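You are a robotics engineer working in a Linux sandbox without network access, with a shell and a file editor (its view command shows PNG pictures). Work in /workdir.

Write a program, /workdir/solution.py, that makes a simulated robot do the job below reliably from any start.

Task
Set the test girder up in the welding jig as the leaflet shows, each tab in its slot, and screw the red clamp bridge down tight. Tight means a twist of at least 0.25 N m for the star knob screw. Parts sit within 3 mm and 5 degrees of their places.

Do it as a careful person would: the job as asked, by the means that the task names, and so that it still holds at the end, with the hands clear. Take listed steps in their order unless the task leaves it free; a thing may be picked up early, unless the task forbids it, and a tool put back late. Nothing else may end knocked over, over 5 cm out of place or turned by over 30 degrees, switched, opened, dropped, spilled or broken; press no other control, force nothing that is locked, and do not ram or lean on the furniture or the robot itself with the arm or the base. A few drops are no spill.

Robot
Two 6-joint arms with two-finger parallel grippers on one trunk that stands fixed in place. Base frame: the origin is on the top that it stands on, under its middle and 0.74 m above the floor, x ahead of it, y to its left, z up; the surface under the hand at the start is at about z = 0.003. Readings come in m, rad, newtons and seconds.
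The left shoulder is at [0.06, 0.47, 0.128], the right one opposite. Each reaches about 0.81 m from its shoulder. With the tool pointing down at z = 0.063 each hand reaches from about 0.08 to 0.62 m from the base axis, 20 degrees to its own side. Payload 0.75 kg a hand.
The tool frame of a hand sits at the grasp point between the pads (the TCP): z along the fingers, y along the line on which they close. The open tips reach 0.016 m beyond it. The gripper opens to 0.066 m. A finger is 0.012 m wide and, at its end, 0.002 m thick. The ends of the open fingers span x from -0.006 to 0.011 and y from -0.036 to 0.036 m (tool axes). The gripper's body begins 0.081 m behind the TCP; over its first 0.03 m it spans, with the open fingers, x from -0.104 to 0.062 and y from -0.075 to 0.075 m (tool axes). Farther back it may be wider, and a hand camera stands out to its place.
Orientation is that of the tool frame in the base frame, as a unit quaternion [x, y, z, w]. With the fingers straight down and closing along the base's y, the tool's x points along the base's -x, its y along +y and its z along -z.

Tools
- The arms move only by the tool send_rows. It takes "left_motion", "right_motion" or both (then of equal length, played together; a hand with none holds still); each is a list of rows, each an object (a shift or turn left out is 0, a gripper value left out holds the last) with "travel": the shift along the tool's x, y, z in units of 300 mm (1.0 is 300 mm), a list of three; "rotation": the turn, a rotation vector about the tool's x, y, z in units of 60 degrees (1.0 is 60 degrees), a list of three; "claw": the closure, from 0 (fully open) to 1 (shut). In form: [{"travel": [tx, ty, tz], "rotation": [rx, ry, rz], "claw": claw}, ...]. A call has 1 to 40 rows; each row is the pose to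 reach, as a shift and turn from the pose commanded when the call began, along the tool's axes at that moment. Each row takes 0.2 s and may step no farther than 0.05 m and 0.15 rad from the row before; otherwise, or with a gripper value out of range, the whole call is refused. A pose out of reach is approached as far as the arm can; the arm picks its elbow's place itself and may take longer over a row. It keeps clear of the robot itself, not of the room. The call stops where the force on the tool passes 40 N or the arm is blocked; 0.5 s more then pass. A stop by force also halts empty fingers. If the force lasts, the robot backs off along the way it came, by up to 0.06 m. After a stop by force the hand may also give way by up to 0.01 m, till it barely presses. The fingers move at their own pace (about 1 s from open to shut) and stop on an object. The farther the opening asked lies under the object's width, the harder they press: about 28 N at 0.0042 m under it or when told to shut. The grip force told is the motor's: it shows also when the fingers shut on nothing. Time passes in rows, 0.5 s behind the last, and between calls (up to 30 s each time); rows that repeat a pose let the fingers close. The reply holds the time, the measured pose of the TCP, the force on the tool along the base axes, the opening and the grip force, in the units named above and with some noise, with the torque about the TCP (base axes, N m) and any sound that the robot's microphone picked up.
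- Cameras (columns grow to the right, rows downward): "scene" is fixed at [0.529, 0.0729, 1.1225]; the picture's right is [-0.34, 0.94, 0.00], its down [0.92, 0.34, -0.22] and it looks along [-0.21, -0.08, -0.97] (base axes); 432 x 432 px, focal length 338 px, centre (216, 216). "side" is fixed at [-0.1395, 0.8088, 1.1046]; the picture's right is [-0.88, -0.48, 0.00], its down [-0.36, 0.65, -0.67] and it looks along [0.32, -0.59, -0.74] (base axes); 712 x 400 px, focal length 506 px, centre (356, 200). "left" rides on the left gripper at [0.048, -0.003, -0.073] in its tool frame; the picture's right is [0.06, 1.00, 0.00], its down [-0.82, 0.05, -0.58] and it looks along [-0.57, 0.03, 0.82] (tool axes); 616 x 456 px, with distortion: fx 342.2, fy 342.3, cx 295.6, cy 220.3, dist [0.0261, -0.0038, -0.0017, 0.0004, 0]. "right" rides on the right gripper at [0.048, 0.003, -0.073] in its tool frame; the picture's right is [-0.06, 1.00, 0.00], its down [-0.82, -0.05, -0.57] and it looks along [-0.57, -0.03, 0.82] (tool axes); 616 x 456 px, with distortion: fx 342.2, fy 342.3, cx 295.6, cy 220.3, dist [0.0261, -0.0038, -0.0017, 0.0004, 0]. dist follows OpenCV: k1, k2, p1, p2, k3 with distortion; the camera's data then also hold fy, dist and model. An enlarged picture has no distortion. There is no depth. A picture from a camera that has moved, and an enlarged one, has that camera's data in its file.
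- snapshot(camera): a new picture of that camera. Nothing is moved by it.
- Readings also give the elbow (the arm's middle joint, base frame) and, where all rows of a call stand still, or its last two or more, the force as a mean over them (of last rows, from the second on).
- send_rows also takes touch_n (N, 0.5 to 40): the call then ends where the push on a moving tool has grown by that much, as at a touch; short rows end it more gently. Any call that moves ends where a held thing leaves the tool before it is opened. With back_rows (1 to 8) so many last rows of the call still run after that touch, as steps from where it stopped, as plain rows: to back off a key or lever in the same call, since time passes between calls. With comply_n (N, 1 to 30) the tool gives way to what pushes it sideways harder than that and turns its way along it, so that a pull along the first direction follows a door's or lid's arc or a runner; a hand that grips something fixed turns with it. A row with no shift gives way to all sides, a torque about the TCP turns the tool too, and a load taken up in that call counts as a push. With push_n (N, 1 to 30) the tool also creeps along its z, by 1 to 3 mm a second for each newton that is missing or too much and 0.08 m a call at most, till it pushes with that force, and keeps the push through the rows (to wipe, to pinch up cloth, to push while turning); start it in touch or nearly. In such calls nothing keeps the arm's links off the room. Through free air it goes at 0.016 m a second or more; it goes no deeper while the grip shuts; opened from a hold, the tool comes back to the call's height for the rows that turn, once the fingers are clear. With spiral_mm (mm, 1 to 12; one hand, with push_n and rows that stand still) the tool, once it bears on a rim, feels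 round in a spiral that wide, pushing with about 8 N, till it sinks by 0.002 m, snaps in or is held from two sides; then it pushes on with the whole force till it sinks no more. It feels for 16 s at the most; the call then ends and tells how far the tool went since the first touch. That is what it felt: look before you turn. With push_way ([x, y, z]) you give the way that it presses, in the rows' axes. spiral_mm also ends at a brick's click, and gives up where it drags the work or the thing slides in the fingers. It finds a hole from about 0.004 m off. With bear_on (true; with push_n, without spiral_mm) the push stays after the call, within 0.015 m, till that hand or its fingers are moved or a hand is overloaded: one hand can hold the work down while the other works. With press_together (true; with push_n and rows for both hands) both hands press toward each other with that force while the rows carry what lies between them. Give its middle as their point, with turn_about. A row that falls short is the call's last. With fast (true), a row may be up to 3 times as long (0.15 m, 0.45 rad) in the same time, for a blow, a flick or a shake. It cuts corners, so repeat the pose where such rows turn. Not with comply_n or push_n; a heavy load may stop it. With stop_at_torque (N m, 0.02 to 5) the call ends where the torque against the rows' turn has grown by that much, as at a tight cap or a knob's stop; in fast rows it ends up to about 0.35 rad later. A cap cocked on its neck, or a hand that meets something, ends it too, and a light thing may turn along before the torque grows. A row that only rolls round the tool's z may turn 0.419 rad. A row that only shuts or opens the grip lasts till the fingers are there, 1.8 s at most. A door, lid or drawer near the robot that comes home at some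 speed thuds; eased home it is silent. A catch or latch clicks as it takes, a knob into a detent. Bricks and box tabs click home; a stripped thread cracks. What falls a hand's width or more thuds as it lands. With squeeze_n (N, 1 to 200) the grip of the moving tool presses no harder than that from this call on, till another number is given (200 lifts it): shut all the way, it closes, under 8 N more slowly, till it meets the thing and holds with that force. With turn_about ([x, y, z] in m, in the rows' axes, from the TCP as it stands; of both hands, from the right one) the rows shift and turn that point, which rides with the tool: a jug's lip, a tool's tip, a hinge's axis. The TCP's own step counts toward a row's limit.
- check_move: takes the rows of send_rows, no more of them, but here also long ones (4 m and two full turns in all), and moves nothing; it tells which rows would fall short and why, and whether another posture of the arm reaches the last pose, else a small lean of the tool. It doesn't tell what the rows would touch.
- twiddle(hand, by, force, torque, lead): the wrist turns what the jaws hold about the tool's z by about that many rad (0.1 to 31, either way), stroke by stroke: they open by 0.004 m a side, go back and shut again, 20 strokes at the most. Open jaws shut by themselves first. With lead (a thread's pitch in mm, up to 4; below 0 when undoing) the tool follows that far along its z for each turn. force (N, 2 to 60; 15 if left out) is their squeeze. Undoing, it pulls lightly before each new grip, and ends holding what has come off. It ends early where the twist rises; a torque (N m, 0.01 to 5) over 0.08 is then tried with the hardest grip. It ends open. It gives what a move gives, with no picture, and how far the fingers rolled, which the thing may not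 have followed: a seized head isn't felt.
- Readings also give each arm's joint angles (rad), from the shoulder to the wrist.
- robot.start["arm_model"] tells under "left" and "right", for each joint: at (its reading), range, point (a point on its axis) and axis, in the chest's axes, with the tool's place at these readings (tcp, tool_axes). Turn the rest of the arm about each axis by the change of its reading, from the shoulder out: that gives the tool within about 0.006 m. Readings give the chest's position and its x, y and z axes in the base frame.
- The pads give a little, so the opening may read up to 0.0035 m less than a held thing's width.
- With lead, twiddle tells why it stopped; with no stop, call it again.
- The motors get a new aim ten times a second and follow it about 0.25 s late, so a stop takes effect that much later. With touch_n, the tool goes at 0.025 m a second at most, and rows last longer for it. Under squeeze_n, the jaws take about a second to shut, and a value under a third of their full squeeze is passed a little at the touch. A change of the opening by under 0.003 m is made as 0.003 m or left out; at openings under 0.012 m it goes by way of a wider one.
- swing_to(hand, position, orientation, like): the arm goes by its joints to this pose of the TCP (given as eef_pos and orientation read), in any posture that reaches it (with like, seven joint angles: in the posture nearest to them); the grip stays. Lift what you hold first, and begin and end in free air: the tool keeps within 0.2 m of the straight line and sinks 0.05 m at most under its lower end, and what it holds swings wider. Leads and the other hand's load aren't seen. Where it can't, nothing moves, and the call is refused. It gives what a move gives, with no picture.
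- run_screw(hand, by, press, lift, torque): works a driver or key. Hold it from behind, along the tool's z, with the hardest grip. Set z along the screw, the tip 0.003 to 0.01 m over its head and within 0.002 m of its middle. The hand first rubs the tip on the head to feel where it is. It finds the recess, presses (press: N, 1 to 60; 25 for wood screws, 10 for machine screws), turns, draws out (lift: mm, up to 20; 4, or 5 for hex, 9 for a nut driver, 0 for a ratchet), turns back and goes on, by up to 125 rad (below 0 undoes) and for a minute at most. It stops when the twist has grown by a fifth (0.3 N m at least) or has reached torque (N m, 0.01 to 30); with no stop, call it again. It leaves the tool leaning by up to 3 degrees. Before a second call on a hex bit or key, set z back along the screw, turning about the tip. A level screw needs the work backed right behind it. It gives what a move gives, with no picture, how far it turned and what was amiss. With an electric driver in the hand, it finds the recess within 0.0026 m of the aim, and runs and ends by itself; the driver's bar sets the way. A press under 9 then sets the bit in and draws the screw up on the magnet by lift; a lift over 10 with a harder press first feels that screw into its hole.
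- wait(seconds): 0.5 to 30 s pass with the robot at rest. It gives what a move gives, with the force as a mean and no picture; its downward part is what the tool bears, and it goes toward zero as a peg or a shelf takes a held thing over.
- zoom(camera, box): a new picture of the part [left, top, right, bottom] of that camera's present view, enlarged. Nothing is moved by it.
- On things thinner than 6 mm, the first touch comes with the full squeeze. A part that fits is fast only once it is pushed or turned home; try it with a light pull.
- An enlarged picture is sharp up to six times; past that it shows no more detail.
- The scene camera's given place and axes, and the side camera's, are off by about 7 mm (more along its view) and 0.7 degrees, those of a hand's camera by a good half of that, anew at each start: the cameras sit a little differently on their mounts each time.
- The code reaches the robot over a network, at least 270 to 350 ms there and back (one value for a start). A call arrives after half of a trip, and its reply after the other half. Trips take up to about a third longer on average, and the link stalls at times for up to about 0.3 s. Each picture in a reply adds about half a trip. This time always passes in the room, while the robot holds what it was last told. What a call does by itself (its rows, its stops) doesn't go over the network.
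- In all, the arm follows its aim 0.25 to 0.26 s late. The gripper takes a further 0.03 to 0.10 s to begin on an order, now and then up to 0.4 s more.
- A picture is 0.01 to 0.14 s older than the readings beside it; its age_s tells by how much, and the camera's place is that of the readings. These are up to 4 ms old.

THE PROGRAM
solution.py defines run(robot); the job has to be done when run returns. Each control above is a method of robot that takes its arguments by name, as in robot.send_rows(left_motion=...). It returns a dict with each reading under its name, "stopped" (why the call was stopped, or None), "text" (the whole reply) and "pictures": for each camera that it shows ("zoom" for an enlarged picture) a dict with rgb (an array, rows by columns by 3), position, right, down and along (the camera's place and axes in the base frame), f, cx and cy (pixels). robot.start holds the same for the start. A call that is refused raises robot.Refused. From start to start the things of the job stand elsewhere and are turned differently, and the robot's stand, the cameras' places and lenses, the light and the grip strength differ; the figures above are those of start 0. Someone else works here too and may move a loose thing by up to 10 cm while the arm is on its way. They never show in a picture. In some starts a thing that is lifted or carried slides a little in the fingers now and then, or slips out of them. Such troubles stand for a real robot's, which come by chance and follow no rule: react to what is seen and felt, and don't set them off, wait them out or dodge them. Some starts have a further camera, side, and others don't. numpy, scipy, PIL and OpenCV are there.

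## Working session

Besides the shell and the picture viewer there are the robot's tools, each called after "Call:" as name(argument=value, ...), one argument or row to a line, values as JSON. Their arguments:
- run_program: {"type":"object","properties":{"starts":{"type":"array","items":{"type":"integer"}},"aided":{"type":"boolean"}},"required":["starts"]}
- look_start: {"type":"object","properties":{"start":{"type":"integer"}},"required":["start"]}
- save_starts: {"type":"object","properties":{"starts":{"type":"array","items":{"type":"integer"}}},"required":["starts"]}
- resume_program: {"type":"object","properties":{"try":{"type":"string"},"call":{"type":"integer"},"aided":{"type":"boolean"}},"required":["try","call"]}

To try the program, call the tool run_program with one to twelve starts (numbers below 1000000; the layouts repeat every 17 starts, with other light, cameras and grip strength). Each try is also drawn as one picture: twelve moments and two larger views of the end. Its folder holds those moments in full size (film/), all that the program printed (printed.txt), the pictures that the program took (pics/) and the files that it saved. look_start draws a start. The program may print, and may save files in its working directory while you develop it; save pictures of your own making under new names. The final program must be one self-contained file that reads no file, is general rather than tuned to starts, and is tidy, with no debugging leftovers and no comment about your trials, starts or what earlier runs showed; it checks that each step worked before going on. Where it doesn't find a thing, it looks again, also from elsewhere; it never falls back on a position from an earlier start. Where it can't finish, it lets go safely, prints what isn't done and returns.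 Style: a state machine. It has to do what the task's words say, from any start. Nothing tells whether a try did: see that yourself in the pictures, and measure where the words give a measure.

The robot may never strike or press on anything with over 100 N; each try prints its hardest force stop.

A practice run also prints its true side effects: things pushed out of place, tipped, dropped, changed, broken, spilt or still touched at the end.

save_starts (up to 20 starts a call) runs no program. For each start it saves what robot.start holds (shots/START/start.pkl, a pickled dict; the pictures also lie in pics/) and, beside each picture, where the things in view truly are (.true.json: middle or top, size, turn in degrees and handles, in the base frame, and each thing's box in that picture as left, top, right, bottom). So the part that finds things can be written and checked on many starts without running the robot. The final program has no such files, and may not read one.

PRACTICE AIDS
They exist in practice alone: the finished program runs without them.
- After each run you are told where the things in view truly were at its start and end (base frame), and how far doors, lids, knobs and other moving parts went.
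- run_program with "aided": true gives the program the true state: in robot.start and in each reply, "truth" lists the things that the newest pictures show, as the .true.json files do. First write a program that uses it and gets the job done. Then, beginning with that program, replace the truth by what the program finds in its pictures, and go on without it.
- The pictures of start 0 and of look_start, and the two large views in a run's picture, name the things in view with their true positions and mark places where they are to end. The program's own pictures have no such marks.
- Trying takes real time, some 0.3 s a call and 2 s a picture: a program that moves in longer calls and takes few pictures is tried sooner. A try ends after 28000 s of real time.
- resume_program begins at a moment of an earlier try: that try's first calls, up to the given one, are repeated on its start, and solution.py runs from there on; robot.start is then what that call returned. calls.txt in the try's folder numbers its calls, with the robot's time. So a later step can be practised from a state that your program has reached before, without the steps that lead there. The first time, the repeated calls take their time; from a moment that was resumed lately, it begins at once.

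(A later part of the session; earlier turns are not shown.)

```bash
cd /workdir; cat src/a_geom.py src/b_shape.py src/c_models.py
```

```text
import contextlib
import itertools
import math

import cv2
import numpy as np
from scipy.sparse.csgraph import dijkstra
from scipy.spatial import ConvexHull
from scipy.spatial.transform import Rotation

MM = 1e-3
DEG = math.pi / 180
X, Y, Z = np.eye(3)
HANDS = ("left", "right")


class Trouble(Exception):
    """A step did not work; the message says what was noticed."""


# ---------------------------------------------------------------- poses

def rot(vector):
    return cv2.Rodrigues(np.array(vector, float))[0]


def rotvec(matrix):
    return Rotation.from_matrix(matrix).as_rotvec()


def pose(place=(0, 0, 0), turn=None):
    out = np.eye(4)
    out[:3, 3] = place
    if turn is not None:
        out[:3, :3] = turn
    return out


def yawed(place, yaw):
    return pose(place, rot(Z * yaw))


def inv(t):
    return pose(-t[:3, :3].T @ t[:3, 3], t[:3, :3].T)


def apply(t, points):
    return np.asarray(points) @ t[:3, :3].T + t[:3, 3]


def shifted(t, shift):
    return pose(t[:3, 3] + shift, t[:3, :3])


def nudged(t, step, pivot=None):
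    """The pose turned by step[3:] about the pivot (its origin by default) and shifted by step[:3]."""
    pivot = t[:3, 3] if pivot is None else pivot
    turn = rot(step[3:])
    return pose(pivot + step[:3] + turn @ (t[:3, 3] - pivot), turn @ t[:3, :3])


def gap(a, b):
    """The step that nudges pose a to pose b."""
    return np.r_[b[:3, 3] - a[:3, 3], rotvec(b[:3, :3] @ a[:3, :3].T)]


def blend(a, b, share):
    return nudged(a, gap(a, b) * share)


def norm(v):
    return float(np.linalg.norm(v))


def unit(v):
    return np.asarray(v, float) / max(norm(v), 1e-12)


def units(v):
    return v / np.maximum(np.linalg.norm(v, axis=-1, keepdims=True), 1e-12)


def angle(a, b):
    return math.atan2(norm(np.cross(a, b)), float(np.dot(a, b)))


def turn_between(a, b):
    axis = np.cross(a, b)
    if norm(axis) < 1e-9 and np.dot(a, b) < 0:
        axis = np.cross(a, X if abs(unit(a)[0]) < 0.9 else Y)
    return rot(unit(axis) * angle(a, b))


def axes_from(y, z):
    z = unit(z)
    x = unit(np.cross(y, z))
    return np.column_stack([x, np.cross(z, x), z])


def wrap(a):
    return (a + math.pi) % (2 * math.pi) - math.pi


# ---------------------------------------------------------------- arm kinematics

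class Chain:
    """The six joints of one arm: waist, shoulder, elbow, forearm roll, wrist pitch, wrist roll."""

    def __init__(self, model, chest):
        live = [i for i, axis in enumerate(model["axis"]) if any(axis)]
        points = np.array(model["point"])[live] + chest
        self.live = live
        self.range = np.array(model["range"])[live]
        self.mirror = np.where([1, 0, 0, 1, 0, 1], np.sign(model["axis"][0][2]), 1.0)
        self.shoulder = points[1]
        upper = points[2] - points[1]
        self.upper = norm(upper)
        self.crook = angle(upper, Z) * np.sign(upper @ np.cross(model["axis"][1], Z)) - model["at"][1]
        self.fore = norm(points[4] - points[2])
        self.hand = norm(np.array(model["tcp"]) + chest - points[4])

    def joints(self, reading):
        return np.array(reading)[self.live] * self.mirror

    def frames(self, q):
        """The tool's pose, and a point and the axis of each joint."""
        waist = rot(Z * q[0])
        elbow = self.shoulder + waist @ rot(Y * (q[1] + self.crook)) @ Z * self.upper
        fore = waist @ rot(Y * (q[1] + q[2]))
        wrist = elbow + fore[:, 2] * self.fore
        rolled = fore @ rot(Z * q[3])
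        tool = rolled @ rot(Y * q[4]) @ rot(Z * q[5])
        points = np.array([self.shoulder, self.shoulder, elbow, wrist, wrist, wrist])
        axes = np.array([Z, waist[:, 1], waist[:, 1], fore[:, 2], rolled[:, 1], tool[:, 2]])
        return pose(wrist + tool[:, 2] * self.hand, tool), points, axes

    def forward(self, q):
        return self.frames(q)[0]

    def jacobian(self, q):
        tool, points, axes = self.frames(q)
        return np.vstack([np.cross(axes, tool[:3, 3] - points).T, axes.T])

    def inverse(self, tool, near=None):
        """The joints for a tool pose, elbow up and wrist as in `near`; None where it is out of reach."""
        arm = tool[:3, 3] - tool[:3, 2] * self.hand - self.shoulder
        out, reach = math.hypot(arm[0], arm[1]), norm(arm)
        bend = (reach ** 2 - self.upper ** 2 - self.fore ** 2) / (2 * self.upper * self.fore)
        if abs(bend) >= 1:
            return None
        bend = math.acos(bend)
        lean = math.atan2(out, arm[2]) - math.atan2(self.fore * math.sin(bend), self.upper + self.fore * math.cos(bend))
        waist = math.atan2(arm[1], arm[0])
        w = (rot(Z * waist) @ rot(Y * (lean + bend))).T @ tool[:3, :3]
        pitch = math.atan2(math.hypot(w[0, 2], w[1, 2]), w[2, 2])
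        roll, spin = math.atan2(w[1, 2], w[0, 2]), math.atan2(w[2, 1], -w[2, 0])
        arm_joints = [waist, lean - self.crook, bend + self.crook]
        plain = np.array(arm_joints + [roll, pitch, spin])
        flipped = np.array(arm_joints + [wrap(roll + math.pi), -pitch, wrap(spin + math.pi)])
        if near is None or norm(plain - near) <= norm(flipped - near):
            return plain
        return flipped


def read_pose(reply, hand):
    return pose(reply[hand + "_eef_pos"], Rotation.from_quat(reply[hand + "_orientation"]).as_matrix())
from a_geom import *  # dev

# ---------------------------------------------------------------- shapes

PLAIN, YELLOW, GREEN, RED, BLACK, WOOD = range(6)


class Shape:
    """Convex solids, which hide and collide, and sampled edges, which are matched to pictures.

    Sizes are given in millimetres and kept in metres.
    """

    def __init__(self, paint=PLAIN, pitch=2.5):
        self.paint, self.pitch = paint, pitch
        self.solids, self.corners, self.samples, self.flanks, self.filling = [], [], [], [], []

    def solid(self, corners, paint=None):
        corners = np.array(corners, float) * MM
        if paint is None:
            self.filling += [corners.mean(0) + (corner - corners.mean(0)) * k for corner in corners for k in (0.4, 0.7)]
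        planes = np.unique(ConvexHull(corners).equations.round(7), axis=0)
        self.solids.append(planes)
        self.corners.append(corners)

    def add(self, points, tangent, face_a, face_b, inward, paint, weight):
        paint = self.paint if paint is None else paint
        parts = np.broadcast_arrays(np.array(points) * MM, tangent, face_a, face_b, inward)
        self.samples.append(np.hstack([*parts, np.tile([paint, weight, self.pitch * MM], (len(points), 1))]))

    def edge(self, a, b, face_a, face_b, inward=None, paint=None, weight=1.0):
        a, b = np.array(a, float), np.array(b, float)
        count = max(1, round(norm(b - a) / self.pitch))
        share = (np.arange(count) + 0.5) / count
        inward = -unit(np.add(face_a, face_b)) if inward is None else inward
        self.add(a + share[:, None] * (b - a), unit(b - a), face_a, face_b, inward, paint, weight)

    def block(self, corners, paint=None, weight=1.0):
        """A convex solid with all its edges."""
        self.solid(corners)
        hull = ConvexHull(corners)
        for i, k in itertools.product(range(len(hull.simplices) if weight else 0), range(3)):
            j = hull.neighbors[i, k]
            a, b = hull.equations[[i, j], :3]
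            if i < j and a @ b < 0.999:
                self.edge(*hull.points[np.delete(hull.simplices[i], k)], a, b, None, paint, weight)

    def box(self, xs, ys, zs, paint=None, weight=1.0):
        self.block(list(itertools.product(xs, ys, zs)), paint, weight)

    def fuse(self):
        """Leave out the edges along which two of the solids meet."""
        samples = np.vstack(self.samples)
        touched = sum((samples[:, :3] @ s[:, :3].T + s[:, 3]).max(1) < 0.05 * MM for s in self.solids)
        self.samples = [samples[touched < 2]]
        return self

    def slot(self, x, y, z, width, length, face=Z):
        ring = np.array([(x + i * width / 2, y + j * length / 2, z) for i, j in ((-1, -1), (1, -1), (1, 1), (-1, 1))])
        for a, b in zip(ring, np.roll(ring, -1, axis=0)):
            self.edge(a, b, face, face, unit(np.cross(Z, b - a)), PLAIN)

    def round(self, radius):
        count = max(12, round(2 * math.pi * radius / self.pitch))
        t = np.arange(count) * 2 * math.pi / count
        return np.column_stack([np.cos(t), np.sin(t), 0 * t])

    def mark(self, centre, radius, paint=PLAIN, inside=True, face=Z, weight=1.0):
        """A circle on a flat face, with the paint inside or outside it."""
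        out = self.round(radius)
        self.add(centre + out * radius, np.cross(Z, out), face, face, -out if inside else out, paint, weight)

    def lathe(self, profile, at=(0, 0), paint=None, weight=1.0):
        """A convex turned piece from (radius, z) pairs that run upward."""
        base = np.array([at[0], at[1], 0.0])
        t = np.arange(12) * math.pi / 6
        self.solid([base + (r * math.cos(a), r * math.sin(a), z) for r, z in profile for a in t], paint)
        if not weight:
            return
        slopes = [(0, -1)] + [unit((b[1] - a[1], a[0] - b[0])) for a, b in zip(profile, profile[1:])] + [(0, 1)]
        for (radius, z), below, above in zip(profile, slopes, slopes[1:]):
            out = self.round(radius)
            a, b = out * below[0] + Z * below[1], out * above[0] + Z * above[1]
            self.add(base + out * radius + Z * z, np.cross(Z, out), a, b, -units(a + b), paint, weight)
        for (r0, z0), (r1, z1) in zip(profile, profile[1:]):
            if r0 == r1:
                look = (self.paint if paint is None else paint, weight, self.pitch * MM)
                self.flanks.append((base * MM, r0 * MM, z0 * MM, z1 * MM, *look))

    def done(self, grain=5):
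        """Finish the shape; `cloud` covers its solids with points about a grain apart."""
        cloud = []
        for corners in self.corners:
            for a, b, c in corners[ConvexHull(corners).simplices]:
                n = int(max(norm(b - a), norm(c - b), norm(a - c)) / (grain * MM)) + 1
                i, j = np.tril_indices(n + 1)
                cloud.append(a + np.outer(i - j, b - a) / n + np.outer(j, c - a) / n)
        cloud = np.vstack(cloud)
        thinned = cloud[np.unique(np.rint(cloud / (grain * MM)), axis=0, return_index=True)[1]]
        self.cloud = np.vstack([thinned] + self.corners)
        self.samples = np.vstack(self.samples) if self.samples else np.zeros((0, 18))
        self.planes = np.vstack(self.solids)
        self.starts = np.cumsum([0] + [len(s) for s in self.solids[:-1]])
        self.hull = np.vstack(self.corners)
        self.middle = (self.hull.min(0) + self.hull.max(0)) / 2
        self.half = np.ptp(self.hull, axis=0) / 2
        self.radius = np.linalg.norm(self.hull - self.middle, axis=1).max()
        return self

    def outline(self, eye):
        """Edge samples facing an eye given in the shape's frame: point, tangent, inward, paint, weight, pitch."""
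        s = self.samples
        ray = units(eye - s[:, :3])
        a, b = (ray * s[:, 6:9]).sum(1), (ray * s[:, 9:12]).sum(1)
        marking = (s[:, 6:9] * s[:, 9:12]).sum(1) > 0.999
        crease = (a > 0) & (b > 0) & ~marking
        keep = np.where(marking, a > 0.2, np.where(crease, np.minimum(a, b) > 0.15, np.maximum(a, b) > 0))
        rows = [np.column_stack([s[:, :6], s[:, 12:15], np.where(crease, PLAIN, s[:, 15]),
                                 s[:, 16] * np.where(crease, 0.05 if self.paint == BLACK else 0.6, 1.0), s[:, 17]])[keep]]
        for base, radius, low, high, paint, weight, pitch in self.flanks:
            toward = (eye - base) * (1, 1, 0)
            if norm(toward) < radius * 1.2:
                continue
            count = max(2, round((high - low) / pitch))
            levels = low + (np.arange(count) + 0.5) / count * (high - low)
            for side in (-1, 1):
                out = rot(Z * side * math.acos(radius / norm(toward))) @ unit(toward)
                rows.append(np.column_stack([base + out * radius + levels[:, None] * Z,
                                             np.tile(np.r_[Z, -out, paint, weight, pitch], (count, 1))]))
        return np.vstack(rows)

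    def hides(self, eye, points, grown=-0.25 * MM):
        """Which of the points lie behind a solid, seen from the eye (both in the shape's frame)."""
        start = self.planes[:, :3] @ eye + self.planes[:, 3] - grown
        slope = (points - eye) @ self.planes[:, :3].T
        t = -start / np.where(np.abs(slope) < 1e-12, 1e-12, slope)
        enter = np.maximum.reduceat(np.where(slope < 0, t, -np.inf), self.starts, axis=1)
        leave = np.minimum.reduceat(np.where(slope >= 0, t, np.inf), self.starts, axis=1)
        return (np.maximum(enter, 0) < np.minimum(leave, 1)).any(1)

    def distance(self, points, most):
        """About how far the nearest of the points is from a solid, up to `most`; below zero inside."""
        points = points[(np.abs(points - self.middle) < self.half + most).all(1)]
        if not len(points):
            return most
        beyond = points @ self.planes[:, :3].T + self.planes[:, 3]
        return min(most, float(np.maximum.reduceat(beyond, self.starts, axis=1).min()))


class Body:
    """A shape at a pose in the base frame."""

    def __init__(self, shape, at, name=""):
        self.shape, self.pose, self.name = shape, at, name

    @property
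    def place(self):
        return self.pose[:3, 3]

    @property
    def middle(self):
        return apply(self.pose, self.shape.middle)

    def hides(self, eye, points, grown=-0.25 * MM):
        rays = units(points - eye)
        away = self.middle - eye
        near = np.linalg.norm(np.cross(rays, away), axis=1) < self.shape.radius + abs(grown)
        out = np.zeros(len(points), bool)
        if near.any():
            back = inv(self.pose)
            out[near] = self.shape.hides(apply(back, eye), apply(back, points[near]), grown)
        return out

    @property
    def bottom(self):
        return float((self.shape.hull @ self.pose[2, :3]).min() + self.pose[2, 3])

    @property
    def toes(self):
        """Its lowest corners, in its own frame."""
        return self.shape.hull[apply(self.pose, self.shape.hull)[:, 2] < self.bottom + 0.5 * MM]

    def distance(self, other, most):
        """About how far the two bodies are apart, up to `most`."""
        if norm(self.middle - other.middle) > self.shape.radius + other.shape.radius + most:
            return most
        across = inv(self.pose) @ other.pose
        if (np.abs(apply(across, other.shape.middle) - self.shape.middle)
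                > self.shape.half + np.abs(across[:3, :3]) @ other.shape.half + most).any():
            return most
        small, large = sorted((self, other), key=lambda body: body.shape.radius)
        across = inv(large.pose) @ small.pose
        most = large.shape.distance(apply(across, small.shape.cloud), most)
        return small.shape.distance(apply(inv(across), large.shape.cloud), most)


def room(movers, obstacles, most):
    """The least distance of some bodies from the obstacles and from the table, up to `most`."""
    places = np.array([body.middle for body in obstacles]).reshape(-1, 3)
    sizes = np.array([body.shape.radius for body in obstacles])
    for mover in movers:
        most = min(most, mover.bottom)
        for i in np.flatnonzero(np.linalg.norm(places - mover.middle, axis=1) < sizes + mover.shape.radius + most):
            most = mover.distance(obstacles[i], most)
    return most
from b_shape import *  # dev

# ---------------------------------------------------------------- the fixtures and the robot

JIG_TOP = 30 * MM
DISC_HOLES = [(0, 125), (50, 75), (-50, 75), (50, -75), (-50, -75), (0, -125)]
STUD_HOLE = (50, -125)
INSERTS = [(50, 0), (-50, 0)]
JIG_HOLES = [(x, y) for x in (-50, 0, 50) for y in range(-125, 126, 50)]
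BLOCK_HOLES = [(x, y, 26) for x in (-152, -77) for y in (-0.5, -75.5, -150.5)] + [(0, 0, 46)]
SCREW_HOLES = [(0, -76, 46), (0, -151, 46)]
RACK_ROW = np.arange(-112.5, 113, 45)


def at(x=0, y=0, z=0, turn=None):
    """A pose from a place in millimetres."""
    return pose(np.array([x, y, z], float) * MM, turn)


def jig_shape():
    s = Shape()
    s.box((-85, 85), (-160, 160), (-30, 0), weight=0)
    s.box((-30, 30), (-178, 178), (-30, -20), weight=0)
    s.slot(0, 0, 0, 170, 320)
    for hole in JIG_HOLES:
        paint = YELLOW if hole in DISC_HOLES else GREEN if hole == STUD_HOLE else PLAIN
        if paint:
            s.mark((*hole, 0.2), 13.05, paint)
            s.mark((*hole, 0.2), 8.1, paint, False)
        else:
            s.mark((*hole, 0), 7.85, weight=0.5)
    for hole in INSERTS:
        s.mark((*hole, 0.2), 9.05, YELLOW)
        s.mark((*hole, 0.2), 5, YELLOW, False)
    return s.done(8)


def rack_shape():
    s = Shape(PLAIN, 4)
    s.box((-36.1, 263.7), (-135.1, 135.1), (0, 10), WOOD, 1.5)
    for side in (-1, 1):
        s.box((-32, 121.5), sorted((side * 64.3, side * 75.9)), (10, 20))
        s.box(sorted((159 + side * 3.5, 159 + side * 10.8)), (-90, 90), (10, 22))
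        for y in RACK_ROW:
            wider = 0.5 * (y < -50)
            s.box((212, 239.7), sorted((y + side * (3.25 + wider), y + side * (9 + wider))), (10, 22))
        for x in (-24.1, 133.6):
            s.mark((x, side * 123.15, 11), 6, WOOD, False, weight=2)
    return s.done(8)


def block_shape():
    s = Shape(WOOD, 4)
    s.box((-186, -38), (-187.2, 36.1), (0, 26))
    s.box((-38, 32), (-187.2, 36.1), (0, 46))
    for hole in BLOCK_HOLES[:-1]:
        s.mark(hole, 8, weight=2)
    for hole in SCREW_HOLES:
        s.mark(hole, 4.8, weight=2)
    for y in (24.2, -174.8):
        s.mark((-114, y, 26.5), 6.5, WOOD, False)
    return s.done(8)


def leaflet_shape():
    """The tent card with its darkest pictures; the origin is the middle of its front foot."""
    s = Shape(PLAIN, 6)
    up = unit((150, 0, 261))
    face = np.cross(up, Y)
    s.solid([up * h + Y * y for h in (0, 301) for y in (-210, 210)] + [(205, y, 0) for y in (-210, 210)])
    for corners, paint, weight in ((((-210, 0), (-210, 301), (210, 301), (210, 0)), PLAIN, 0.7),
                                   (((-188, 12), (-188, 78), (-65, 78), (-65, 12)), BLACK, 3),
                                   (((124, 202), (108, 227), (176, 249), (196, 224)), BLACK, 2),
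                                   (((-12, 12), (-32, 38), (62, 66), (85, 39)), BLACK, 1)):
        ring = [Y * y + up * h for y, h in corners]
        for a, b in zip(ring, ring[1:] + ring[:1]):
            s.edge(a, b, face, face, unit(np.cross(face, b - a)), paint, weight)
    return s.done(25)


def boxes(*spans, grain=15):
    s = Shape()
    for span in spans:
        s.box(*span, weight=0)
    return s.done(grain)


def columns(*profiles):
    s = Shape()
    for profile in profiles:
        s.lathe(profile, weight=0)
    return s.done(20)


def finger_shape(side):
    """One finger, with the origin on its pad."""
    s = Shape(BLACK, 1.5)
    flip, face = np.array([1, side, 1]), unit((1, 0, -1))
    for a, b, inward in (((-0.96, -0.09, 15.82), (7, -0.05, 15.82), (0, 0, -1)),
                         ((-0.96, -0.09, 15.82), (-17.89, 4.68, -30), (1, 1, 0)),
                         ((8.92, 1.64, 15.82), (15.09, 15.04, -15), (-1, -1, 0))):
        s.edge(a * flip, b * flip, face, face, inward * flip)
    cuts = [((-1, 8.9), (0, 1.7), 15.8), ((-12.4, 15.1), (3.1, 15), -15), ((-24, 22), (5, 36), -81)]
    for pair in zip(cuts, cuts[1:]):
        s.solid([(x, side * y, z) for xs, ys, z in pair for x in xs for y in ys])
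    return s.done(4)


JIG, RACK, BLOCK, LEAFLET = jig_shape(), rack_shape(), block_shape(), leaflet_shape()
FINGERS = {side: finger_shape(side) for side in (-1, 1)}
PALM = boxes(((-30, 62), (-75, 75), (-111, -81)), ((-104, -30), (-35, 35), (-140, -81)),
             ((34, 66), (-22, 22), (-100, -74)), ((-45, 45), (-42, 42), (-225, -111)), grain=12)
FOREARM = boxes(((-30, 30), (-35, 35), (100, 300)), ((-42, 42), (-52, 52), (-40, 100)))
UPPER_ARM = boxes(((-65, 35), (-55, 55), (0, 330)))
ARM_BASE = columns([(108, 0), (108, 22)], [(72, 22), (72, 150)])
POLE = columns([(58, 0), (58, 60)], [(36, 60), (36, 650)])


# ---------------------------------------------------------------- the parts

class Grip:
    """A way to hold a part: the tool's pose in the part's frame, the width between the pads and a cost."""

    def __init__(self, tool, width, cost):
        self.tool, self.width, self.cost = tool, width, cost


class Kind:
    """A sort of part.

    `twins` map it onto itself, `rests` are the ways it can lie on a level top (a tilt, and the turn after which
    it looks the same) and `spot` is a point in its main colour.
    """

    def __init__(self, name, shape, spot, twins, rests):
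        self.name, self.shape, self.spot = name, shape, np.array(spot) * MM
        self.twins, self.round, self.grips = twins, len(twins) > 8, []
        self.rests = []
        for tilt, period in rests:
            place = -tilt @ self.spot
            place[2] = -(shape.hull @ tilt[2]).min()
            self.rests.append((pose(place, tilt), period * DEG))

    def hold(self, tips, closing, reaching, width, leans=(0,), cost=0.0, sunk=0.0):
        """Add grips with the fingertips down to the point `tips`, or `sunk` past it, leaning by so many degrees."""
        for sign in (1,) if self.round else (1, -1):
            for lean in sorted({side * lean for lean in leans for side in (1, -1)}):
                turn = axes_from(np.multiply(closing, sign), reaching) @ rot(Y * lean * DEG)
                place = np.array(tips, float) - turn @ (4, 0, 15.8 - sunk)
                if not sunk:
                    place -= unit(reaching) * 5 * abs(math.sin(lean * DEG))
                self.grips.append(Grip(at(*place, turn), width * MM, cost + (lean / 50) ** 2))
        return self


ROUND = [yawed((0, 0, 0), k * 15 * DEG) for k in range(24)]
TWOFOLD = [np.eye(4), yawed((0, 0, 0), math.pi)]
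UPRIGHT = np.eye(3)
LEANS = (0, 10, 20, 30, 40, 50, 60)


def reversible(height):
    """The twins of a plate that is the same upside down."""
    return TWOFOLD + [twin @ at(z=height, turn=rot(Y * math.pi)) for twin in TWOFOLD]


def tipped(axis, degrees):
    return rot(axis * degrees * DEG)


def disc_kind():
    s = Shape(YELLOW, 2)
    s.lathe([(20.6, 0), (21.4, 0.8), (21.4, 10.7), (18.4, 14)])
    s.lathe([(6, -20), (7.5, -18.5), (7.5, 0)], paint=PLAIN)
    s.mark((0, 0, 14), 5.85, YELLOW, False)
    rests = [(UPRIGHT, 0), (tipped(Y, 54), 360), (tipped(Y, 90), 360), (tipped(Y, 180), 0)]
    kind = Kind("stop disc", s.done(), (0, 0, 7), ROUND, rests)
    kind.hold((0, 0, 2.2), Y, -Z, 42.8, LEANS)
    return kind.hold((0, 0, 6), Y, -Z, 42.8, (75, 90, 110, 130, 150, 180), 1, sunk=4)


def stud_kind():
    s = Shape(YELLOW, 2)
    s.lathe([(6, -20), (7.5, -18.5), (7.5, 0)])
    s.lathe([(13, 0), (13, 6)])
    s.lathe([(7.9, 6), (7.9, 26)])
    s.lathe([(11.9, 26), (11.9, 42), (9.9, 44)])
    s.mark((0, 0, 44), 7.85, GREEN)
    rests = [(UPRIGHT, 0), (tipped(Y, 92), 360), (tipped(Y, 180), 0)]
    kind = Kind("brass stud", s.done(), (0, 0, 34), ROUND, rests)
    return kind.hold((0, 0, 34), Y, -Z, 23.8, LEANS + (75, 90, 110, 130, 150, 180), sunk=5)


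def flange_kind(name, slots):
    s = Shape()
    s.box((-28, 28), (-103, 103), (0, 6))
    for x, y, width, length in slots:
        s.slot(x, y, 6, width, length)
        s.slot(x, y, 0, width, length, -Z)
    kind = Kind(name, s.done(), (0, 0, 3), reversible(6), [(UPRIGHT, 180)])
    return kind.hold((0, 0, 0.7), X, -Z, 56, (0,)).hold((0, 0, 0.2), X, -Z, 56, LEANS[1:5])


def plate_shape(width, height, thick, tabs, tab, both_ends=False):
    """An upright plate across y, with the origin in the middle of the edge that it stands on."""
    s = Shape(PLAIN, 2)
    s.box((-width / 2, width / 2), (-thick / 2, thick / 2), (0, height))
    for x, (root, way) in itertools.product(tabs, [(0, -1)] + [(height, 1)] * both_ends):
        s.block([(x + i * (tab / 2 - chamfer), j * (thick / 2 - chamfer), root + way * out)
                 for out, chamfer in ((0, 0), (4.2, 0), (5.5, 1.3)) for i in (-1, 1) for j in (-1, 1)], weight=0.8)
    return s.fuse().done()


def web_kind():
    shape = plate_shape(185, 60, 5, (-45, 45), 20, True)
    kind = Kind("web", shape, (0, 0, 30), reversible(60), [(UPRIGHT, 180), (tipped(X, 90), 180)])
    kind.hold((0, 0, 42), Y, -Z, 5, LEANS[:5])
    return kind.hold((0, -2, 30), Z, Y, 60, (0,), 2)


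def small_plate_kind(name, width, height, thick, tab):
    shape = plate_shape(width, height, thick, (0,), tab)
    kind = Kind(name, shape, (0, 0, height / 2), TWOFOLD, [(UPRIGHT, 180), (tipped(X, 90), 360)])
    for x in (0, -4, 4) if width < 40 else (0,):
        kind.hold((x, 0, height - 16), Y, -Z, thick, LEANS[:5], 0.3 * (width > 40) + 0.1 * bool(x))
    kind.hold((0, 0, height - 16), X, -Z, width, LEANS[:6], 0.5 * (width < 40))
    return kind.hold((0, thick / 2 - 0.5, height - 22), X, Y, width, (0, 30, 45), 2)


def bridge_kind():
    s = Shape(RED)
    s.box((-74, 74), (-12, 12), (72, 85))
    for side in (-1, 1):
        s.box(sorted((side * 64, side * 74)), (-12, 12), (0, 72))
        s.box(sorted((side * 28.7, side * 41)), (-12, 12), (67, 72), weight=0.5)
        s.mark((side * 50, 0, 85), 5.5, RED, False)
        s.mark((side * 50, 0, 72), 5.5, RED, False, -Z)
    rests = [(UPRIGHT, 180), (tipped(X, 90), 360), (tipped(X, 180), 180)]
    kind = Kind("clamp bridge", s.fuse().done(), (0, 0, 78.5), TWOFOLD, rests)
    kind.hold((0, 0, 74.5), Y, -Z, 24, LEANS)
    kind.hold((0, 0, 78.5), Y, -Z, 24, (75, 180), 2, sunk=4)
    kind.hold((0, 0, 78.5), Z, Y, 13, (0, 20, 40), 2, sunk=8)
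    kind.hold((20, 0, 74.5), Y, -Z, 24, LEANS, 2)
    return kind.hold((69, 0, 50), X, -Z, 10, (50, 60, 75, 90, 110, 135), 8, sunk=8)


def screw_kind():
    s = Shape(BLACK, 2)
    s.lathe([(3.8, -96), (4.75, -95), (4.75, 0)], paint=PLAIN, weight=0.8)
    s.lathe([(10, 0), (10, 12)])
    s.pitch = 6  # The knob's lobes are not modelled, so its outline must not count more from near by.
    s.lathe([(18, 12), (19.5, 13.5), (19.5, 25.5), (17.5, 28)], weight=1.2)
    rests = [(tipped(Y, 82.4), 360), (tipped(Y, 180), 0)]
    kind = Kind("star knob screw", s.done(), (0, 0, 20), ROUND, rests)
    kind.hold((0, 0, 20), Y, -Z, 38, (0, 20, 30, 40, 50, 60, 70, 82), sunk=7)
    return kind.hold((0, 0, -20), Y, -Z, 9.5, (70, 82, 95, 110, 130), 2, sunk=4)


WEB_SLOTS = [(0, side * 45, 5.5, 20.7) for side in (-1, 1)]
END_SLOTS = [(0, side * 96, 30.8, 6.6) for side in (-1, 1)]
STIFFENER_SLOTS = [(x, y, 12.6, 5.5) for x in (15.5, -15.5) for y in (-28, 28)]

DISC, STUD, WEB, BRIDGE, SCREW = disc_kind(), stud_kind(), web_kind(), bridge_kind(), screw_kind()
BOTTOM_FLANGE = flange_kind("bottom flange", WEB_SLOTS + END_SLOTS + STIFFENER_SLOTS)
TOP_FLANGE = flange_kind("top flange", WEB_SLOTS)
STIFFENER = small_plate_kind("stiffener", 24, 59, 5, 12)
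END_PLATE = small_plate_kind("end plate", 56, 60, 6, 30)

PITCH = 1.5 * MM
KNOB = Grip(at(z=30, turn=axes_from(Y, -Z)), 38 * MM, 0)
ALONG = tipped(Z, 90)
RACK_PLACES = ([(BOTTOM_FLANGE, at(0, 0, 20)), (TOP_FLANGE, at(89.5, 0, 20)), (WEB, at(159, 0, 10, ALONG))]
               + [(END_PLATE if y < -50 else STIFFENER, at(226, y, 10)) for y in RACK_ROW])
```

```bash
cd /workdir; cat src/d_vision.py
```

```text
from c_models import *  # dev

# ---------------------------------------------------------------- pictures


def tint(paint, rgb):
    """How strongly colours show a paint; only differences and thresholds have a meaning."""
    r, g, b = np.moveaxis(np.asarray(rgb, np.float32), -1, 0)
    top = np.maximum(np.maximum(r, g), b) + 20
    if paint == YELLOW:
        return (np.minimum(r, g) - b) / top
    if paint == GREEN:
        return (g - np.maximum(r, b)) / top * 1.5
    if paint == RED:
        return (r - np.maximum(g, b)) / top
    if paint == WOOD:
        return (r - b) / top
    return -0.4 * np.log(top)


def bearing(vectors):
    return np.arctan2(vectors[:, 1], vectors[:, 0])


def contrast(change):
    grey = change.mean(-1, keepdims=True)
    return np.sqrt(grey[..., 0] ** 2 + 3 * ((change - grey) ** 2).mean(-1))


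class View:
    """One picture with its camera; `pose` is the best guess of where that camera was, `cov` its covariance."""

    def __init__(self, picture):
        self.rgb = picture["rgb"].astype(np.float32)
        self.height, self.width = self.rgb.shape[:2]
        self.focal = np.array([picture["f"], picture.get("fy", picture["f"])])
        self.centre = np.array([picture["cx"], picture["cy"]]) - 0.5
        self.dist = np.array(picture.get("dist", np.zeros(5)), float)
        self.given = pose(picture["position"], axes_from(picture["down"], picture["along"]))
        self.pose, self.cov = self.given, None
        self.smooth = cv2.GaussianBlur(self.rgb, (0, 0), 0.6)
        self.dark = np.percentile(tint(BLACK, self.smooth[::4, ::4]), 25) + 0.3
        self.grain = float(np.median(contrast(np.diff(self.smooth[::4, ::2], axis=1)))) / 2
        self.blind = []

    @property
    def eye(self):
        return self.pose[:3, 3]

    def doubt_at(self, point):
        """The covariance that the doubt about the camera's pose gives to a thing at a point."""
        return repivot(self.cov, self.eye, point)

    def project(self, points):
        p = apply(inv(self.pose), points)
        depth = p[..., 2]
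        x, y = np.moveaxis(np.clip(p[..., :2] / np.maximum(depth, 1e-4)[..., None], -2, 2), -1, 0)
        k1, k2, p1, p2, k3 = self.dist
        r2 = x * x + y * y
        gain = 1 + r2 * (k1 + r2 * (k2 + r2 * k3))
        bent = np.stack([x * gain + 2 * p1 * x * y + p2 * (r2 + 2 * x * x),
                         y * gain + p1 * (r2 + 2 * y * y) + 2 * p2 * x * y], -1)
        return np.where(depth[..., None] > 0.01, bent * self.focal + self.centre, -1e4)

    def on_level(self, pixels, z):
        flat = (np.reshape(pixels, (-1, 1, 2)) - self.centre) / self.focal
        flat = cv2.undistortPoints(flat.astype(float), np.eye(3), self.dist)[:, 0]
        rays = np.column_stack([flat, np.ones(len(flat))]) @ self.pose[:3, :3].T
        return self.eye + rays * ((z - self.eye[2]) / np.minimum(rays[:, 2], -1e-3))[:, None]

    def inside(self, pixels, border=3):
        return ((pixels > border) & (pixels < (self.width - 1 - border, self.height - 1 - border))).all(-1)

    def colours(self, pixels):
        if not pixels.size:
            return np.zeros((0, 3))
        grid = np.atleast_2d(pixels[..., 0]).astype(np.float32), np.atleast_2d(pixels[..., 1]).astype(np.float32)
        out = cv2.remap(self.smooth, *grid, cv2.INTER_LINEAR, borderMode=cv2.BORDER_REPLICATE)
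        return out.reshape(pixels.shape[:-1] + (3,))

    def shows(self, paint, rgb):
        """Which of these colours of the picture may be the paint."""
        return tint(paint, rgb) > {PLAIN: -np.inf, YELLOW: 0.33, GREEN: 0.15, BLACK: self.dark}.get(paint, 0.245)

    def sees(self, points, others=()):
        """Which points are in the picture and not hidden."""
        seen = self.inside(self.project(points))
        for bodies, grown in ((self.blind, 1.5 * MM), (others, -0.25 * MM)):
            for body in bodies:
                seen[seen] = ~body.hides(self.eye, points[seen], grown)
        return seen


def mosaic(whole, tiles, factor):
    """One sharp view from a picture and enlarged parts of it."""
    lens = np.array([[whole["f"], 0, whole["cx"]], [0, whole.get("fy", whole["f"]), whole["cy"]], [0, 0, 1]])
    flat = cv2.undistort(whole["rgb"], lens, np.array(whole.get("dist", np.zeros(5)), float))
    rgb = cv2.resize(flat, None, fx=factor, fy=factor, interpolation=cv2.INTER_CUBIC).astype(np.float32)
    for tile in tiles:
        scale = whole["f"] * factor / tile["f"]
        shift = np.array([whole["cx"], whole["cy"]]) * factor - 0.5 - (np.array([tile["cx"], tile["cy"]]) - 0.5) * scale
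        layers = np.dstack([tile["rgb"], np.ones(tile["rgb"].shape[:2])]).astype(np.float32)
        layers = cv2.warpAffine(layers, np.column_stack([np.eye(2) * scale, shift]), rgb.shape[1::-1])
        covered = layers[..., 3] > 0.9
        patch = layers[covered][:, :3] / layers[covered][:, 3:]
        rgb[covered] = patch * np.median((rgb[covered][::7] + 1) / (patch[::7] + 1), axis=0)
    return View(dict(whole, rgb=rgb, f=lens[0, 0] * factor, fy=lens[1, 1] * factor, cx=whole["cx"] * factor,
                     cy=whole["cy"] * factor, dist=np.zeros(5)))


def edge_rows(view, bodies):
    """Edge samples that face the camera: point, tangent, inward, paint, weight, pitch."""
    rows = []
    for body in bodies:
        s = body.shape.outline(apply(inv(body.pose), view.eye))
        turn = body.pose[:3, :3].T
        rows.append(np.column_stack([apply(body.pose, s[:, :3]), s[:, 3:6] @ turn, s[:, 6:9] @ turn, s[:, 9:]]))
    return np.vstack(rows)


def drawn(view, rows):
    """Where edge samples lie in a picture, their inward normals there, their weights and their lengths."""
    pixels, ahead, within = view.project(rows[:, :3] + np.stack([0 * rows[:, 3:6], rows[:, 3:6], rows[:, 6:9]]) * 1e-5)
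    along = (ahead - pixels) / 1e-5
    normal = units(along)[:, ::-1] * (1, -1)
    normal *= np.where(((within - pixels) * normal).sum(1) < 0, -1, 1)[:, None]
    length = np.linalg.norm(along, axis=1) * rows[:, 11]
    return pixels, normal, rows[:, 10] * np.clip(length, 0.3, 6) / 6, length


class Edges:
    """The visible edge samples of some bodies, and the pictures' steps of colour near each of them."""

    def __init__(self, views, bodies, others):
        parts = []
        for number, view in enumerate(views):
            rows = edge_rows(view, bodies)
            rows = rows[view.sees(rows[:, :3], list(bodies) + list(others))]
            pixels, normal, weight, length = drawn(view, rows)
            pull = ((view.project(rows[:, :3] + np.eye(3)[:, None] * 1e-5) - pixels) * normal).sum(2).T / 1e-5
            parts.append((rows, pixels, normal, weight, length, pull, np.full(len(rows), number)))
        rows, self.pixels, self.normal, self.weight, self.length, self.pull, self.source = map(np.concatenate, zip(*parts))
        self.views, self.points, self.paint = views, rows[:, :3], rows[:, 9]

    def slopes(self, pivot):
        """How far each sample moves across its edge, in pixels, for a nudge about the pivot."""
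        return np.hstack([self.pull, np.cross(self.points - pivot, self.pull)])

    def search(self, reach, taken=()):
        """Find the strongest steps within `reach` pixels: their offsets and how well each suits its edge.

        Steps count little where they lie along the edges of other things, as a view's map in `taken` has them.
        """
        steps = np.arange(-reach - 3, reach + 3.01, 0.5 if reach < 8 else 1.0)
        stride = steps[1] - steps[0]
        line = self.pixels[:, None] + steps[:, None] * self.normal[:, None]
        apart = np.clip(self.length / 3, 0.75, 2)[:, None, None]
        along = self.normal[:, None, ::-1] * (1, -1) * apart
        strips, inside = np.zeros((5, *line.shape[:2], 3), np.float32), np.zeros(line.shape[:2], bool)
        grain = np.zeros((len(line), 1))
        for number in set(self.source):
            rows, view = self.source == number, self.views[number]
            strips[:, rows] = [view.colours(line[rows] + k * along[rows]) for k in range(-2, 3)]
            inside[rows], grain[rows] = view.inside(line[rows], 1), view.grain
        profile = strips.mean(0)
        k = round(1 / stride)
        across = contrast(np.roll(profile, -k, 1) - np.roll(profile, k, 1)) / 2
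        lengthwise = contrast(np.tensordot(np.arange(-2, 3) / 10, strips, 1) / apart)
        before, after = np.roll(across, 1, 1), np.roll(across, -1, 1)
        level = 0.4 + 0.9 * grain + 0.018 * profile.mean(2)
        clean = np.maximum(across - 1.5 * lengthwise, 0) ** 2
        quality = clean / (clean + level ** 2) * (0.7 + 0.3 * clean / (clean + 16 * level ** 2))
        quality *= (across >= before) & (across > after) & (np.abs(steps) <= reach) & inside
        for paint in set(self.paint) - {PLAIN}:
            rows = self.paint == paint
            shade = tint(paint, profile[rows])
            rise = np.roll(shade, -2 * k, 1) - np.roll(shade, 2 * k, 1)
            quality[rows] *= np.clip(0.1 + rise / 0.15, 0.1, 1)
        for number, ways in enumerate(taken):
            rows = self.source == number
            cells = np.rint(line[rows]).astype(int).clip(0, np.array(ways.shape[::-1]) - 1)
            along = np.abs(np.sin(ways[cells[..., 1], cells[..., 0]] - bearing(self.normal[rows])[:, None])) < 0.3
            quality[rows] *= np.where(along, 0.35, 1)
        best = np.argsort(-quality, axis=1)[:, :4 + reach // 5]
        fine = 0.5 * (before - after) / np.minimum(before - 2 * across + after, -1e-6)
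        self.offset = np.take_along_axis(steps + np.clip(fine, -0.5, 0.5) * stride, best, 1)
        self.quality = np.take_along_axis(quality, best, 1)

    def match(self, moved, blur):
        """For samples moved across their edges: how well each is borne out, and the offset it is drawn to."""
        fit = self.quality * np.exp(-0.5 * ((self.offset - moved[:, None]) / blur) ** 2)
        best = fit.argmax(1)[:, None]
        return np.take_along_axis(fit, best, 1)[:, 0], np.take_along_axis(self.offset, best, 1)[:, 0]

    def table(self, rows, reach, blur):
        grid = np.arange(-reach, reach + 1)
        fit = self.quality[rows, :, None] * np.exp(-0.5 * ((self.offset[rows, :, None] - grid) / blur) ** 2)
        return np.pad(fit.max(1) * self.weight[rows, None], ((0, 0), (1, 1))).astype(np.float32)


class Fit:
    """The nudge about `pivot` that lays some bodies on pictures, and its covariance.

    Of the `extent` of edges in sight an `amount` is borne out, which is its `support`; `merit` is a log-likelihood.
    """

    def __init__(self, pivot, cov):
        self.pivot, self.cov, self.step = pivot, cov, np.zeros(6)
        self.support = self.amount = self.extent = self.strain = 0.0
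        self.merit = -math.inf

    def moved(self, at):
        return nudged(at, self.step, self.pivot)

    def unmoved(self, at):
        return inv(self.moved(np.eye(4))) @ at


def spread(shift, turn, axes=np.eye(3)):
    """A covariance of nudges from standard deviations in mm and degrees along the given axes."""
    both = np.kron(np.eye(2), axes)
    return both @ np.diag(np.r_[np.ones(3) * shift * MM, np.ones(3) * turn * DEG] ** 2) @ both.T


def repivot(cov, old, new):
    carry = np.eye(6)
    carry[:3, 3:] = np.cross(np.eye(3), new - old).T
    return carry @ cov @ carry.T


def align(views, bodies, others, pivot, cov, taken=()):
    """Nudge the bodies, as one and within the covariance, until their edges lie on those of the views."""
    fit = Fit(pivot, cov)
    root = np.linalg.cholesky(cov + np.eye(6) * 1e-14)
    guess, reach = np.zeros(6), 0
    for stage, blurs in enumerate([(2.5, 2, 1.5, 1.2, 1), (1.5, 1.2, 1, 1), (1.5, 1.2, 1, 1), (1, 0.8, 0.8, 0.8)]):
        if stage == 1 and reach < 6:
            continue
        edges = Edges(views, [Body(b.shape, fit.moved(b.pose)) for b in bodies], others)
        if len(edges.points) < 8:
            return Fit(pivot, cov)
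        slopes = edges.slopes(pivot + fit.step[:3]) @ root
        reach = (int(np.clip(2.7 * np.percentile(np.linalg.norm(slopes, axis=1), 80), 4, 40)), reach, 5, 3)[stage]
        edges.search(reach, taken)
        starts = (scattered_starts(edges, slopes, reach) if stage == 0 else
                  sliding_starts(edges, slopes, guess, reach) if stage == 1 else [guess])
        _, guess, firmness, borne = max((refine(edges, slopes, guess, s, blurs) for s in starts), key=lambda t: t[0])
        fit.step = root @ guess
    fit.cov = root @ np.linalg.inv(firmness) @ root.T
    fit.amount, fit.extent = float(edges.weight @ borne), float(edges.weight.sum())
    fit.support, fit.strain = fit.amount / fit.extent, norm(guess)
    fit.merit = 2 * (fit.amount - 0.3 * fit.extent) - (guess @ guess + np.linalg.slogdet(firmness)[1]) / 2
    return fit


def promising(edges, slopes, base, pool, reach, blur, most):
    """The best few of a pool of nudges that differ from each other; nudges are in standard deviations."""
    rows = np.random.default_rng(0).permutation(len(slopes))[:350]
    moved = (pool - base).astype(np.float32) @ slopes[rows].T.astype(np.float32)
    cells = np.clip(np.rint(moved).astype(int) + reach + 1, 0, 2 * reach + 2)
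    score = edges.table(rows, reach, blur)[np.arange(len(rows)), cells].sum(1) * len(slopes) / len(rows)
    kept = []
    for i in np.argsort((pool ** 2).sum(1) / 2 - score)[:200]:
        if len(kept) < most and (np.abs(cells[kept] - cells[i]).mean(1) > 0.7 * blur).all():
            kept.append(i)
    return pool[kept]


def scattered_starts(edges, slopes, reach):
    rng = np.random.default_rng(0)
    pool = np.vstack([np.zeros(6), rng.normal(size=(300 if reach < 7 else 2500, 6))])
    for blur, width, most in ((max(1.5, reach / 7), 0.3, 25), (max(1.3, reach / 14), 0.12, 12)):
        pool = promising(edges, slopes, 0, pool, reach, blur, most)
        pool = np.vstack([pool, np.repeat(pool, 40, 0) + rng.normal(size=(40 * len(pool), 6)) * width])
    return promising(edges, slopes, 0, pool, reach, 1.3, 6)


def sliding_starts(edges, slopes, guess, reach):
    """Nudges along each of the ways in which a fit can slide while most of its edges stay where they are."""
    ways = np.linalg.eigh(slopes.T @ (slopes * edges.weight[:, None]))[1].T
    lines = [guess + np.outer(np.r_[-3:-0.2:0.08, 0.25:3:0.08], way) for way in np.vstack([ways, np.eye(6)[:3]])]
    return [guess] + [start for line in lines for start in promising(edges, slopes, guess, line, reach, 1.3, 1)]


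def refine(edges, slopes, base, guess, blurs):
    for blur in blurs:
        borne, target = edges.match(slopes @ (guess - base), blur)
        weight = edges.weight * borne / 0.7 ** 2
        firmness = np.eye(6) + slopes.T @ (slopes * weight[:, None])
        guess = np.linalg.solve(firmness, slopes.T @ (weight * (target + slopes @ base)))
    borne, _ = edges.match(slopes @ (guess - base), 1.2)
    return edges.weight @ borne - 0.5 * guess @ guess, guess, firmness, borne


# ---------------------------------------------------------------- finding things anywhere in a picture

def overall(borne, weight, paint):
    """The mean support of edge samples, which is high only where both plain and painted ones are borne out."""
    groups = np.column_stack([paint == PLAIN, paint != PLAIN]) * weight[:, None]
    sums = groups.sum(0) + 1e-9
    return np.exp(np.log(borne @ (groups / sums) + 0.01) @ (sums / sums.sum()))


class Chart:
    """For each paint and each of 16 directions, a coarse map of how well the picture shows such an edge."""

    RIM = 160

    def __init__(self, view, shrink):
        self.shrink = min(1.0, shrink)
        small = cv2.resize(view.rgb, None, fx=self.shrink, fy=self.shrink, interpolation=cv2.INTER_AREA)
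        self.rgb = cv2.GaussianBlur(small, (0, 0), 0.6)

    def cells(self, pixels):
        return np.rint((pixels + 0.5) * self.shrink - 0.5).astype(int)

    def layers(self, paint):
        if paint == PLAIN:
            down, right = np.gradient(self.rgb, axis=(0, 1))
            strongest = (down ** 2 + right ** 2).argmax(2)[..., None]
            down, right = (np.take_along_axis(part, strongest, 2)[..., 0] for part in (down, right))
            level = 2.5 + 0.04 * self.rgb.mean(2)
        else:
            down, right = np.gradient(tint(paint, self.rgb))
            level = 0.04
        size = np.hypot(down, right) + 1e-9
        strength = size ** 2 / (size ** 2 + level ** 2) * 255
        out = []
        for way in np.arange(16) * math.pi / 8:
            facing = (right * math.cos(way) + down * math.sin(way)) / size
            layer = (strength * (facing if paint == PLAIN else np.maximum(facing, 0)) ** 8).astype(np.uint8)
            out.append(np.pad(cv2.GaussianBlur(layer, (0, 0), 0.7), self.RIM))
        return out


def hunt(view, shape, spot, rests, centre, radius, others, paint=None, levels=(0.0,), most=12):
    """The likeliest poses of a shape that lies within the radius of a place, the best first."""
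    step = float(np.clip(shape.radius / 38, 2 * MM, 4.5 * MM))
    distance = norm(view.eye - centre)
    chart = Chart(view, distance / view.focal[0] / step)
    paints = sorted(set(shape.samples[:, 15]) | {PLAIN} | {flank[4] for flank in shape.flanks})
    maps = np.array([chart.layers(p) for p in paints])
    strides = np.array(maps.strides)
    allowed = cv2.dilate(view.shows(shape.paint if paint is None else paint, chart.rgb).astype(np.uint8), np.ones((3, 3)))
    pixels = (np.argwhere(allowed)[:, ::-1] + 0.5) / chart.shrink - 0.5
    found = []
    for (rest, period), level in itertools.product(rests if len(pixels) else (), levels):
        places = view.on_level(pixels, level + apply(rest, spot)[2])
        places = places[(np.linalg.norm((places - centre)[:, :2], axis=1) < radius) & (np.abs(places[:, 0] - 0.33) < 0.45)]
        places = places[view.sees(places, others)]
        side = distance * min(1 / 9, 3 * step / np.ptp(shape.hull @ rest[2, :3]))
        patches = np.unique(np.floor(places[:, :2] / side), axis=0, return_inverse=True)[1].ravel()
        for patch in range(patches.max() + 1 if len(places) else 0):
            group = places[patches == patch]
            middle = group.mean(0)
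            cells = (chart.cells(view.project(group)) + chart.RIM) @ strides[:1:-1]
            for yaw in np.arange(0, max(period, 1e-3), min(20 * DEG, 2.2 * step / shape.radius)):
                body = Body(shape, yawed((middle[0], middle[1], level), yaw) @ rest)
                rows = edge_rows(view, [body])
                rows = rows[::len(rows) // 90 + 1]
                rows = rows[~body.hides(view.eye, rows[:, :3])]
                where, normal, weight, _ = drawn(view, rows)
                reach = np.rint((where - view.project(middle)) * chart.shrink).clip(1 - chart.RIM, chart.RIM - 1)
                way = np.rint(bearing(normal) * 8 / math.pi) % 16
                offsets = np.column_stack([np.searchsorted(paints, rows[:, 9]), way, reach[:, ::-1]]) @ strides
                score = overall(maps.ravel()[cells[:, None] + offsets.astype(int)], weight, rows[:, 9]) / 255
                for _ in range(2):
                    best = score.argmax()
                    found.append((score[best], shifted(body.pose, group[best] - middle)))
                    score[np.linalg.norm(group - group[best], axis=1) < 25 * MM] = 0
    kept = []
    for score, guess in sorted(found, key=lambda entry: -entry[0]):
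        if len(kept) == most or score < 0.05:
            break
        place = apply(guess, spot)
        near = [k for k in kept if norm((apply(k, spot) - place)[:2]) < max(20 * MM, shape.radius / 5)]
        if len(near) < 3 and all(np.abs(k[:3, :3] - guess[:3, :3]).max() > 0.3 for k in near):
            kept.append(guess)
    return kept


def explained(view, bodies):
    """A map with the bearings of the known bodies' edges on their pixels, and no number elsewhere."""
    ways = np.full((view.height, view.width), np.nan, np.float32)
    edges = Edges([view], [body for body in bodies if len(body.shape.samples)], [])
    along = edges.normal[:, ::-1] * (1, -1) * edges.length[:, None] / 2
    for a, b, way in zip(*np.rint([edges.pixels - along, edges.pixels + along]).astype(int), bearing(edges.normal)):
        cv2.line(ways, a, b, way, 3)
    return ways


def credit(view, body, others, taken):
    """How well a view bears a body out, from 0 to 1, by its colour and by edges that are not taken by others."""
    edges = Edges([view], [body], others)
    if len(edges.points) < 8:
        return 0.0
    edges.search(3)
    borne = edges.match(np.zeros(len(edges.points)), 1.2)[0]
    weight = edges.weight * np.where(np.isnan(taken[tuple(np.rint(edges.pixels).astype(int).T[::-1])]), 1, 0.1)
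    whole = drawn(view, edge_rows(view, [body]))[2].sum()
    merit = overall(borne, weight, edges.paint) * min(1.0, weight.sum() / (0.45 * whole))
    filling = apply(body.pose, body.shape.filling)
    colours = view.colours(view.project(filling[view.sees(filling, others)]))
    if body.shape.paint != PLAIN:
        return merit * min(1.0, view.shows(body.shape.paint, colours).mean() / 0.6) if colours.size else 0
    doubled = np.exp(2j * bearing(edges.normal))
    crosswise = weight * ((doubled / (weight @ doubled)).real < 0)
    return min(merit, 1.3 * (crosswise @ borne) / (crosswise.sum() + 1))


def ring_pairs(view, jig=None):
    """The jig's coloured rings in its own frame and their pixels, by their pattern; a rough pose narrows the search."""
    model = np.array(DISC_HOLES + INSERTS + [STUD_HOLE]) @ (1, 1j) * MM
    pixels, green = [], []
    for paint in (YELLOW, GREEN):
        outlines, _ = cv2.findContours(view.shows(paint, view.smooth).astype(np.uint8), cv2.RETR_EXTERNAL,
                                       cv2.CHAIN_APPROX_NONE)
        for outline in outlines:
            outline = outline[:, 0].astype(float)
            size = np.ptp(view.on_level(outline, JIG_TOP)[:, :2], axis=0)
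            if size.min() > 11 * MM and size.max() < 36 * MM:
                pixels.append((outline.min(0) + outline.max(0)) / 2)
                green.append(paint == GREEN)
    if len(pixels) < 5:
        return None
    pixels = np.array(pixels)
    seen = view.on_level(pixels, JIG_TOP)[:, :2] @ (1, 1j)
    unlike = np.array(green) != (np.arange(9) == 8)[:, None]
    best = (0, None)
    for a, b in itertools.combinations(range(9), 2):
        turn = (seen[None] - seen[:, None]) / (model[b] - model[a])
        fair = (np.abs(np.abs(turn) - 1) < (0.06 if jig is None else 0.25)) & ~unlike[a][:, None] & ~unlike[b]
        if jig is not None:
            fair &= np.abs(np.angle(turn / (jig[0, 0] + 1j * jig[1, 0]))) < 40 * DEG
        for i, j in np.argwhere(fair):
            miss = np.abs((seen[i] + turn[i, j] * (model - model[a]))[:, None] - seen) + unlike
            score = np.exp(-(miss.min(1) / ((5 if jig is None else 12) * MM)) ** 2)
            if score.sum() > best[0]:
                best = (score.sum(), score > 0.1, miss.argmin(1))
    if best[0] < 5:
        return None
    _, good, match = best
    return np.column_stack([model.real, model.imag, np.zeros(9)])[good], pixels[match[good]]


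def fit_points(view, points, pixels, pivot, cov):
    """The nudge, within the covariance, that lays points on their pixels."""
    fit = Fit(pivot, cov)

    def miss(step):
        return (view.project(apply(nudged(np.eye(4), step, pivot), points)) - pixels).ravel() / 1.5

    for _ in range(8):
        error = miss(fit.step)
        slopes = np.column_stack([(miss(fit.step + 1e-6 * axis) - error) / 1e-6 for axis in np.eye(6)])
        fit.cov = np.linalg.inv(np.linalg.inv(cov) + slopes.T @ slopes)
        fit.step = fit.cov @ slopes.T @ (slopes @ fit.step - error)
    return fit
```

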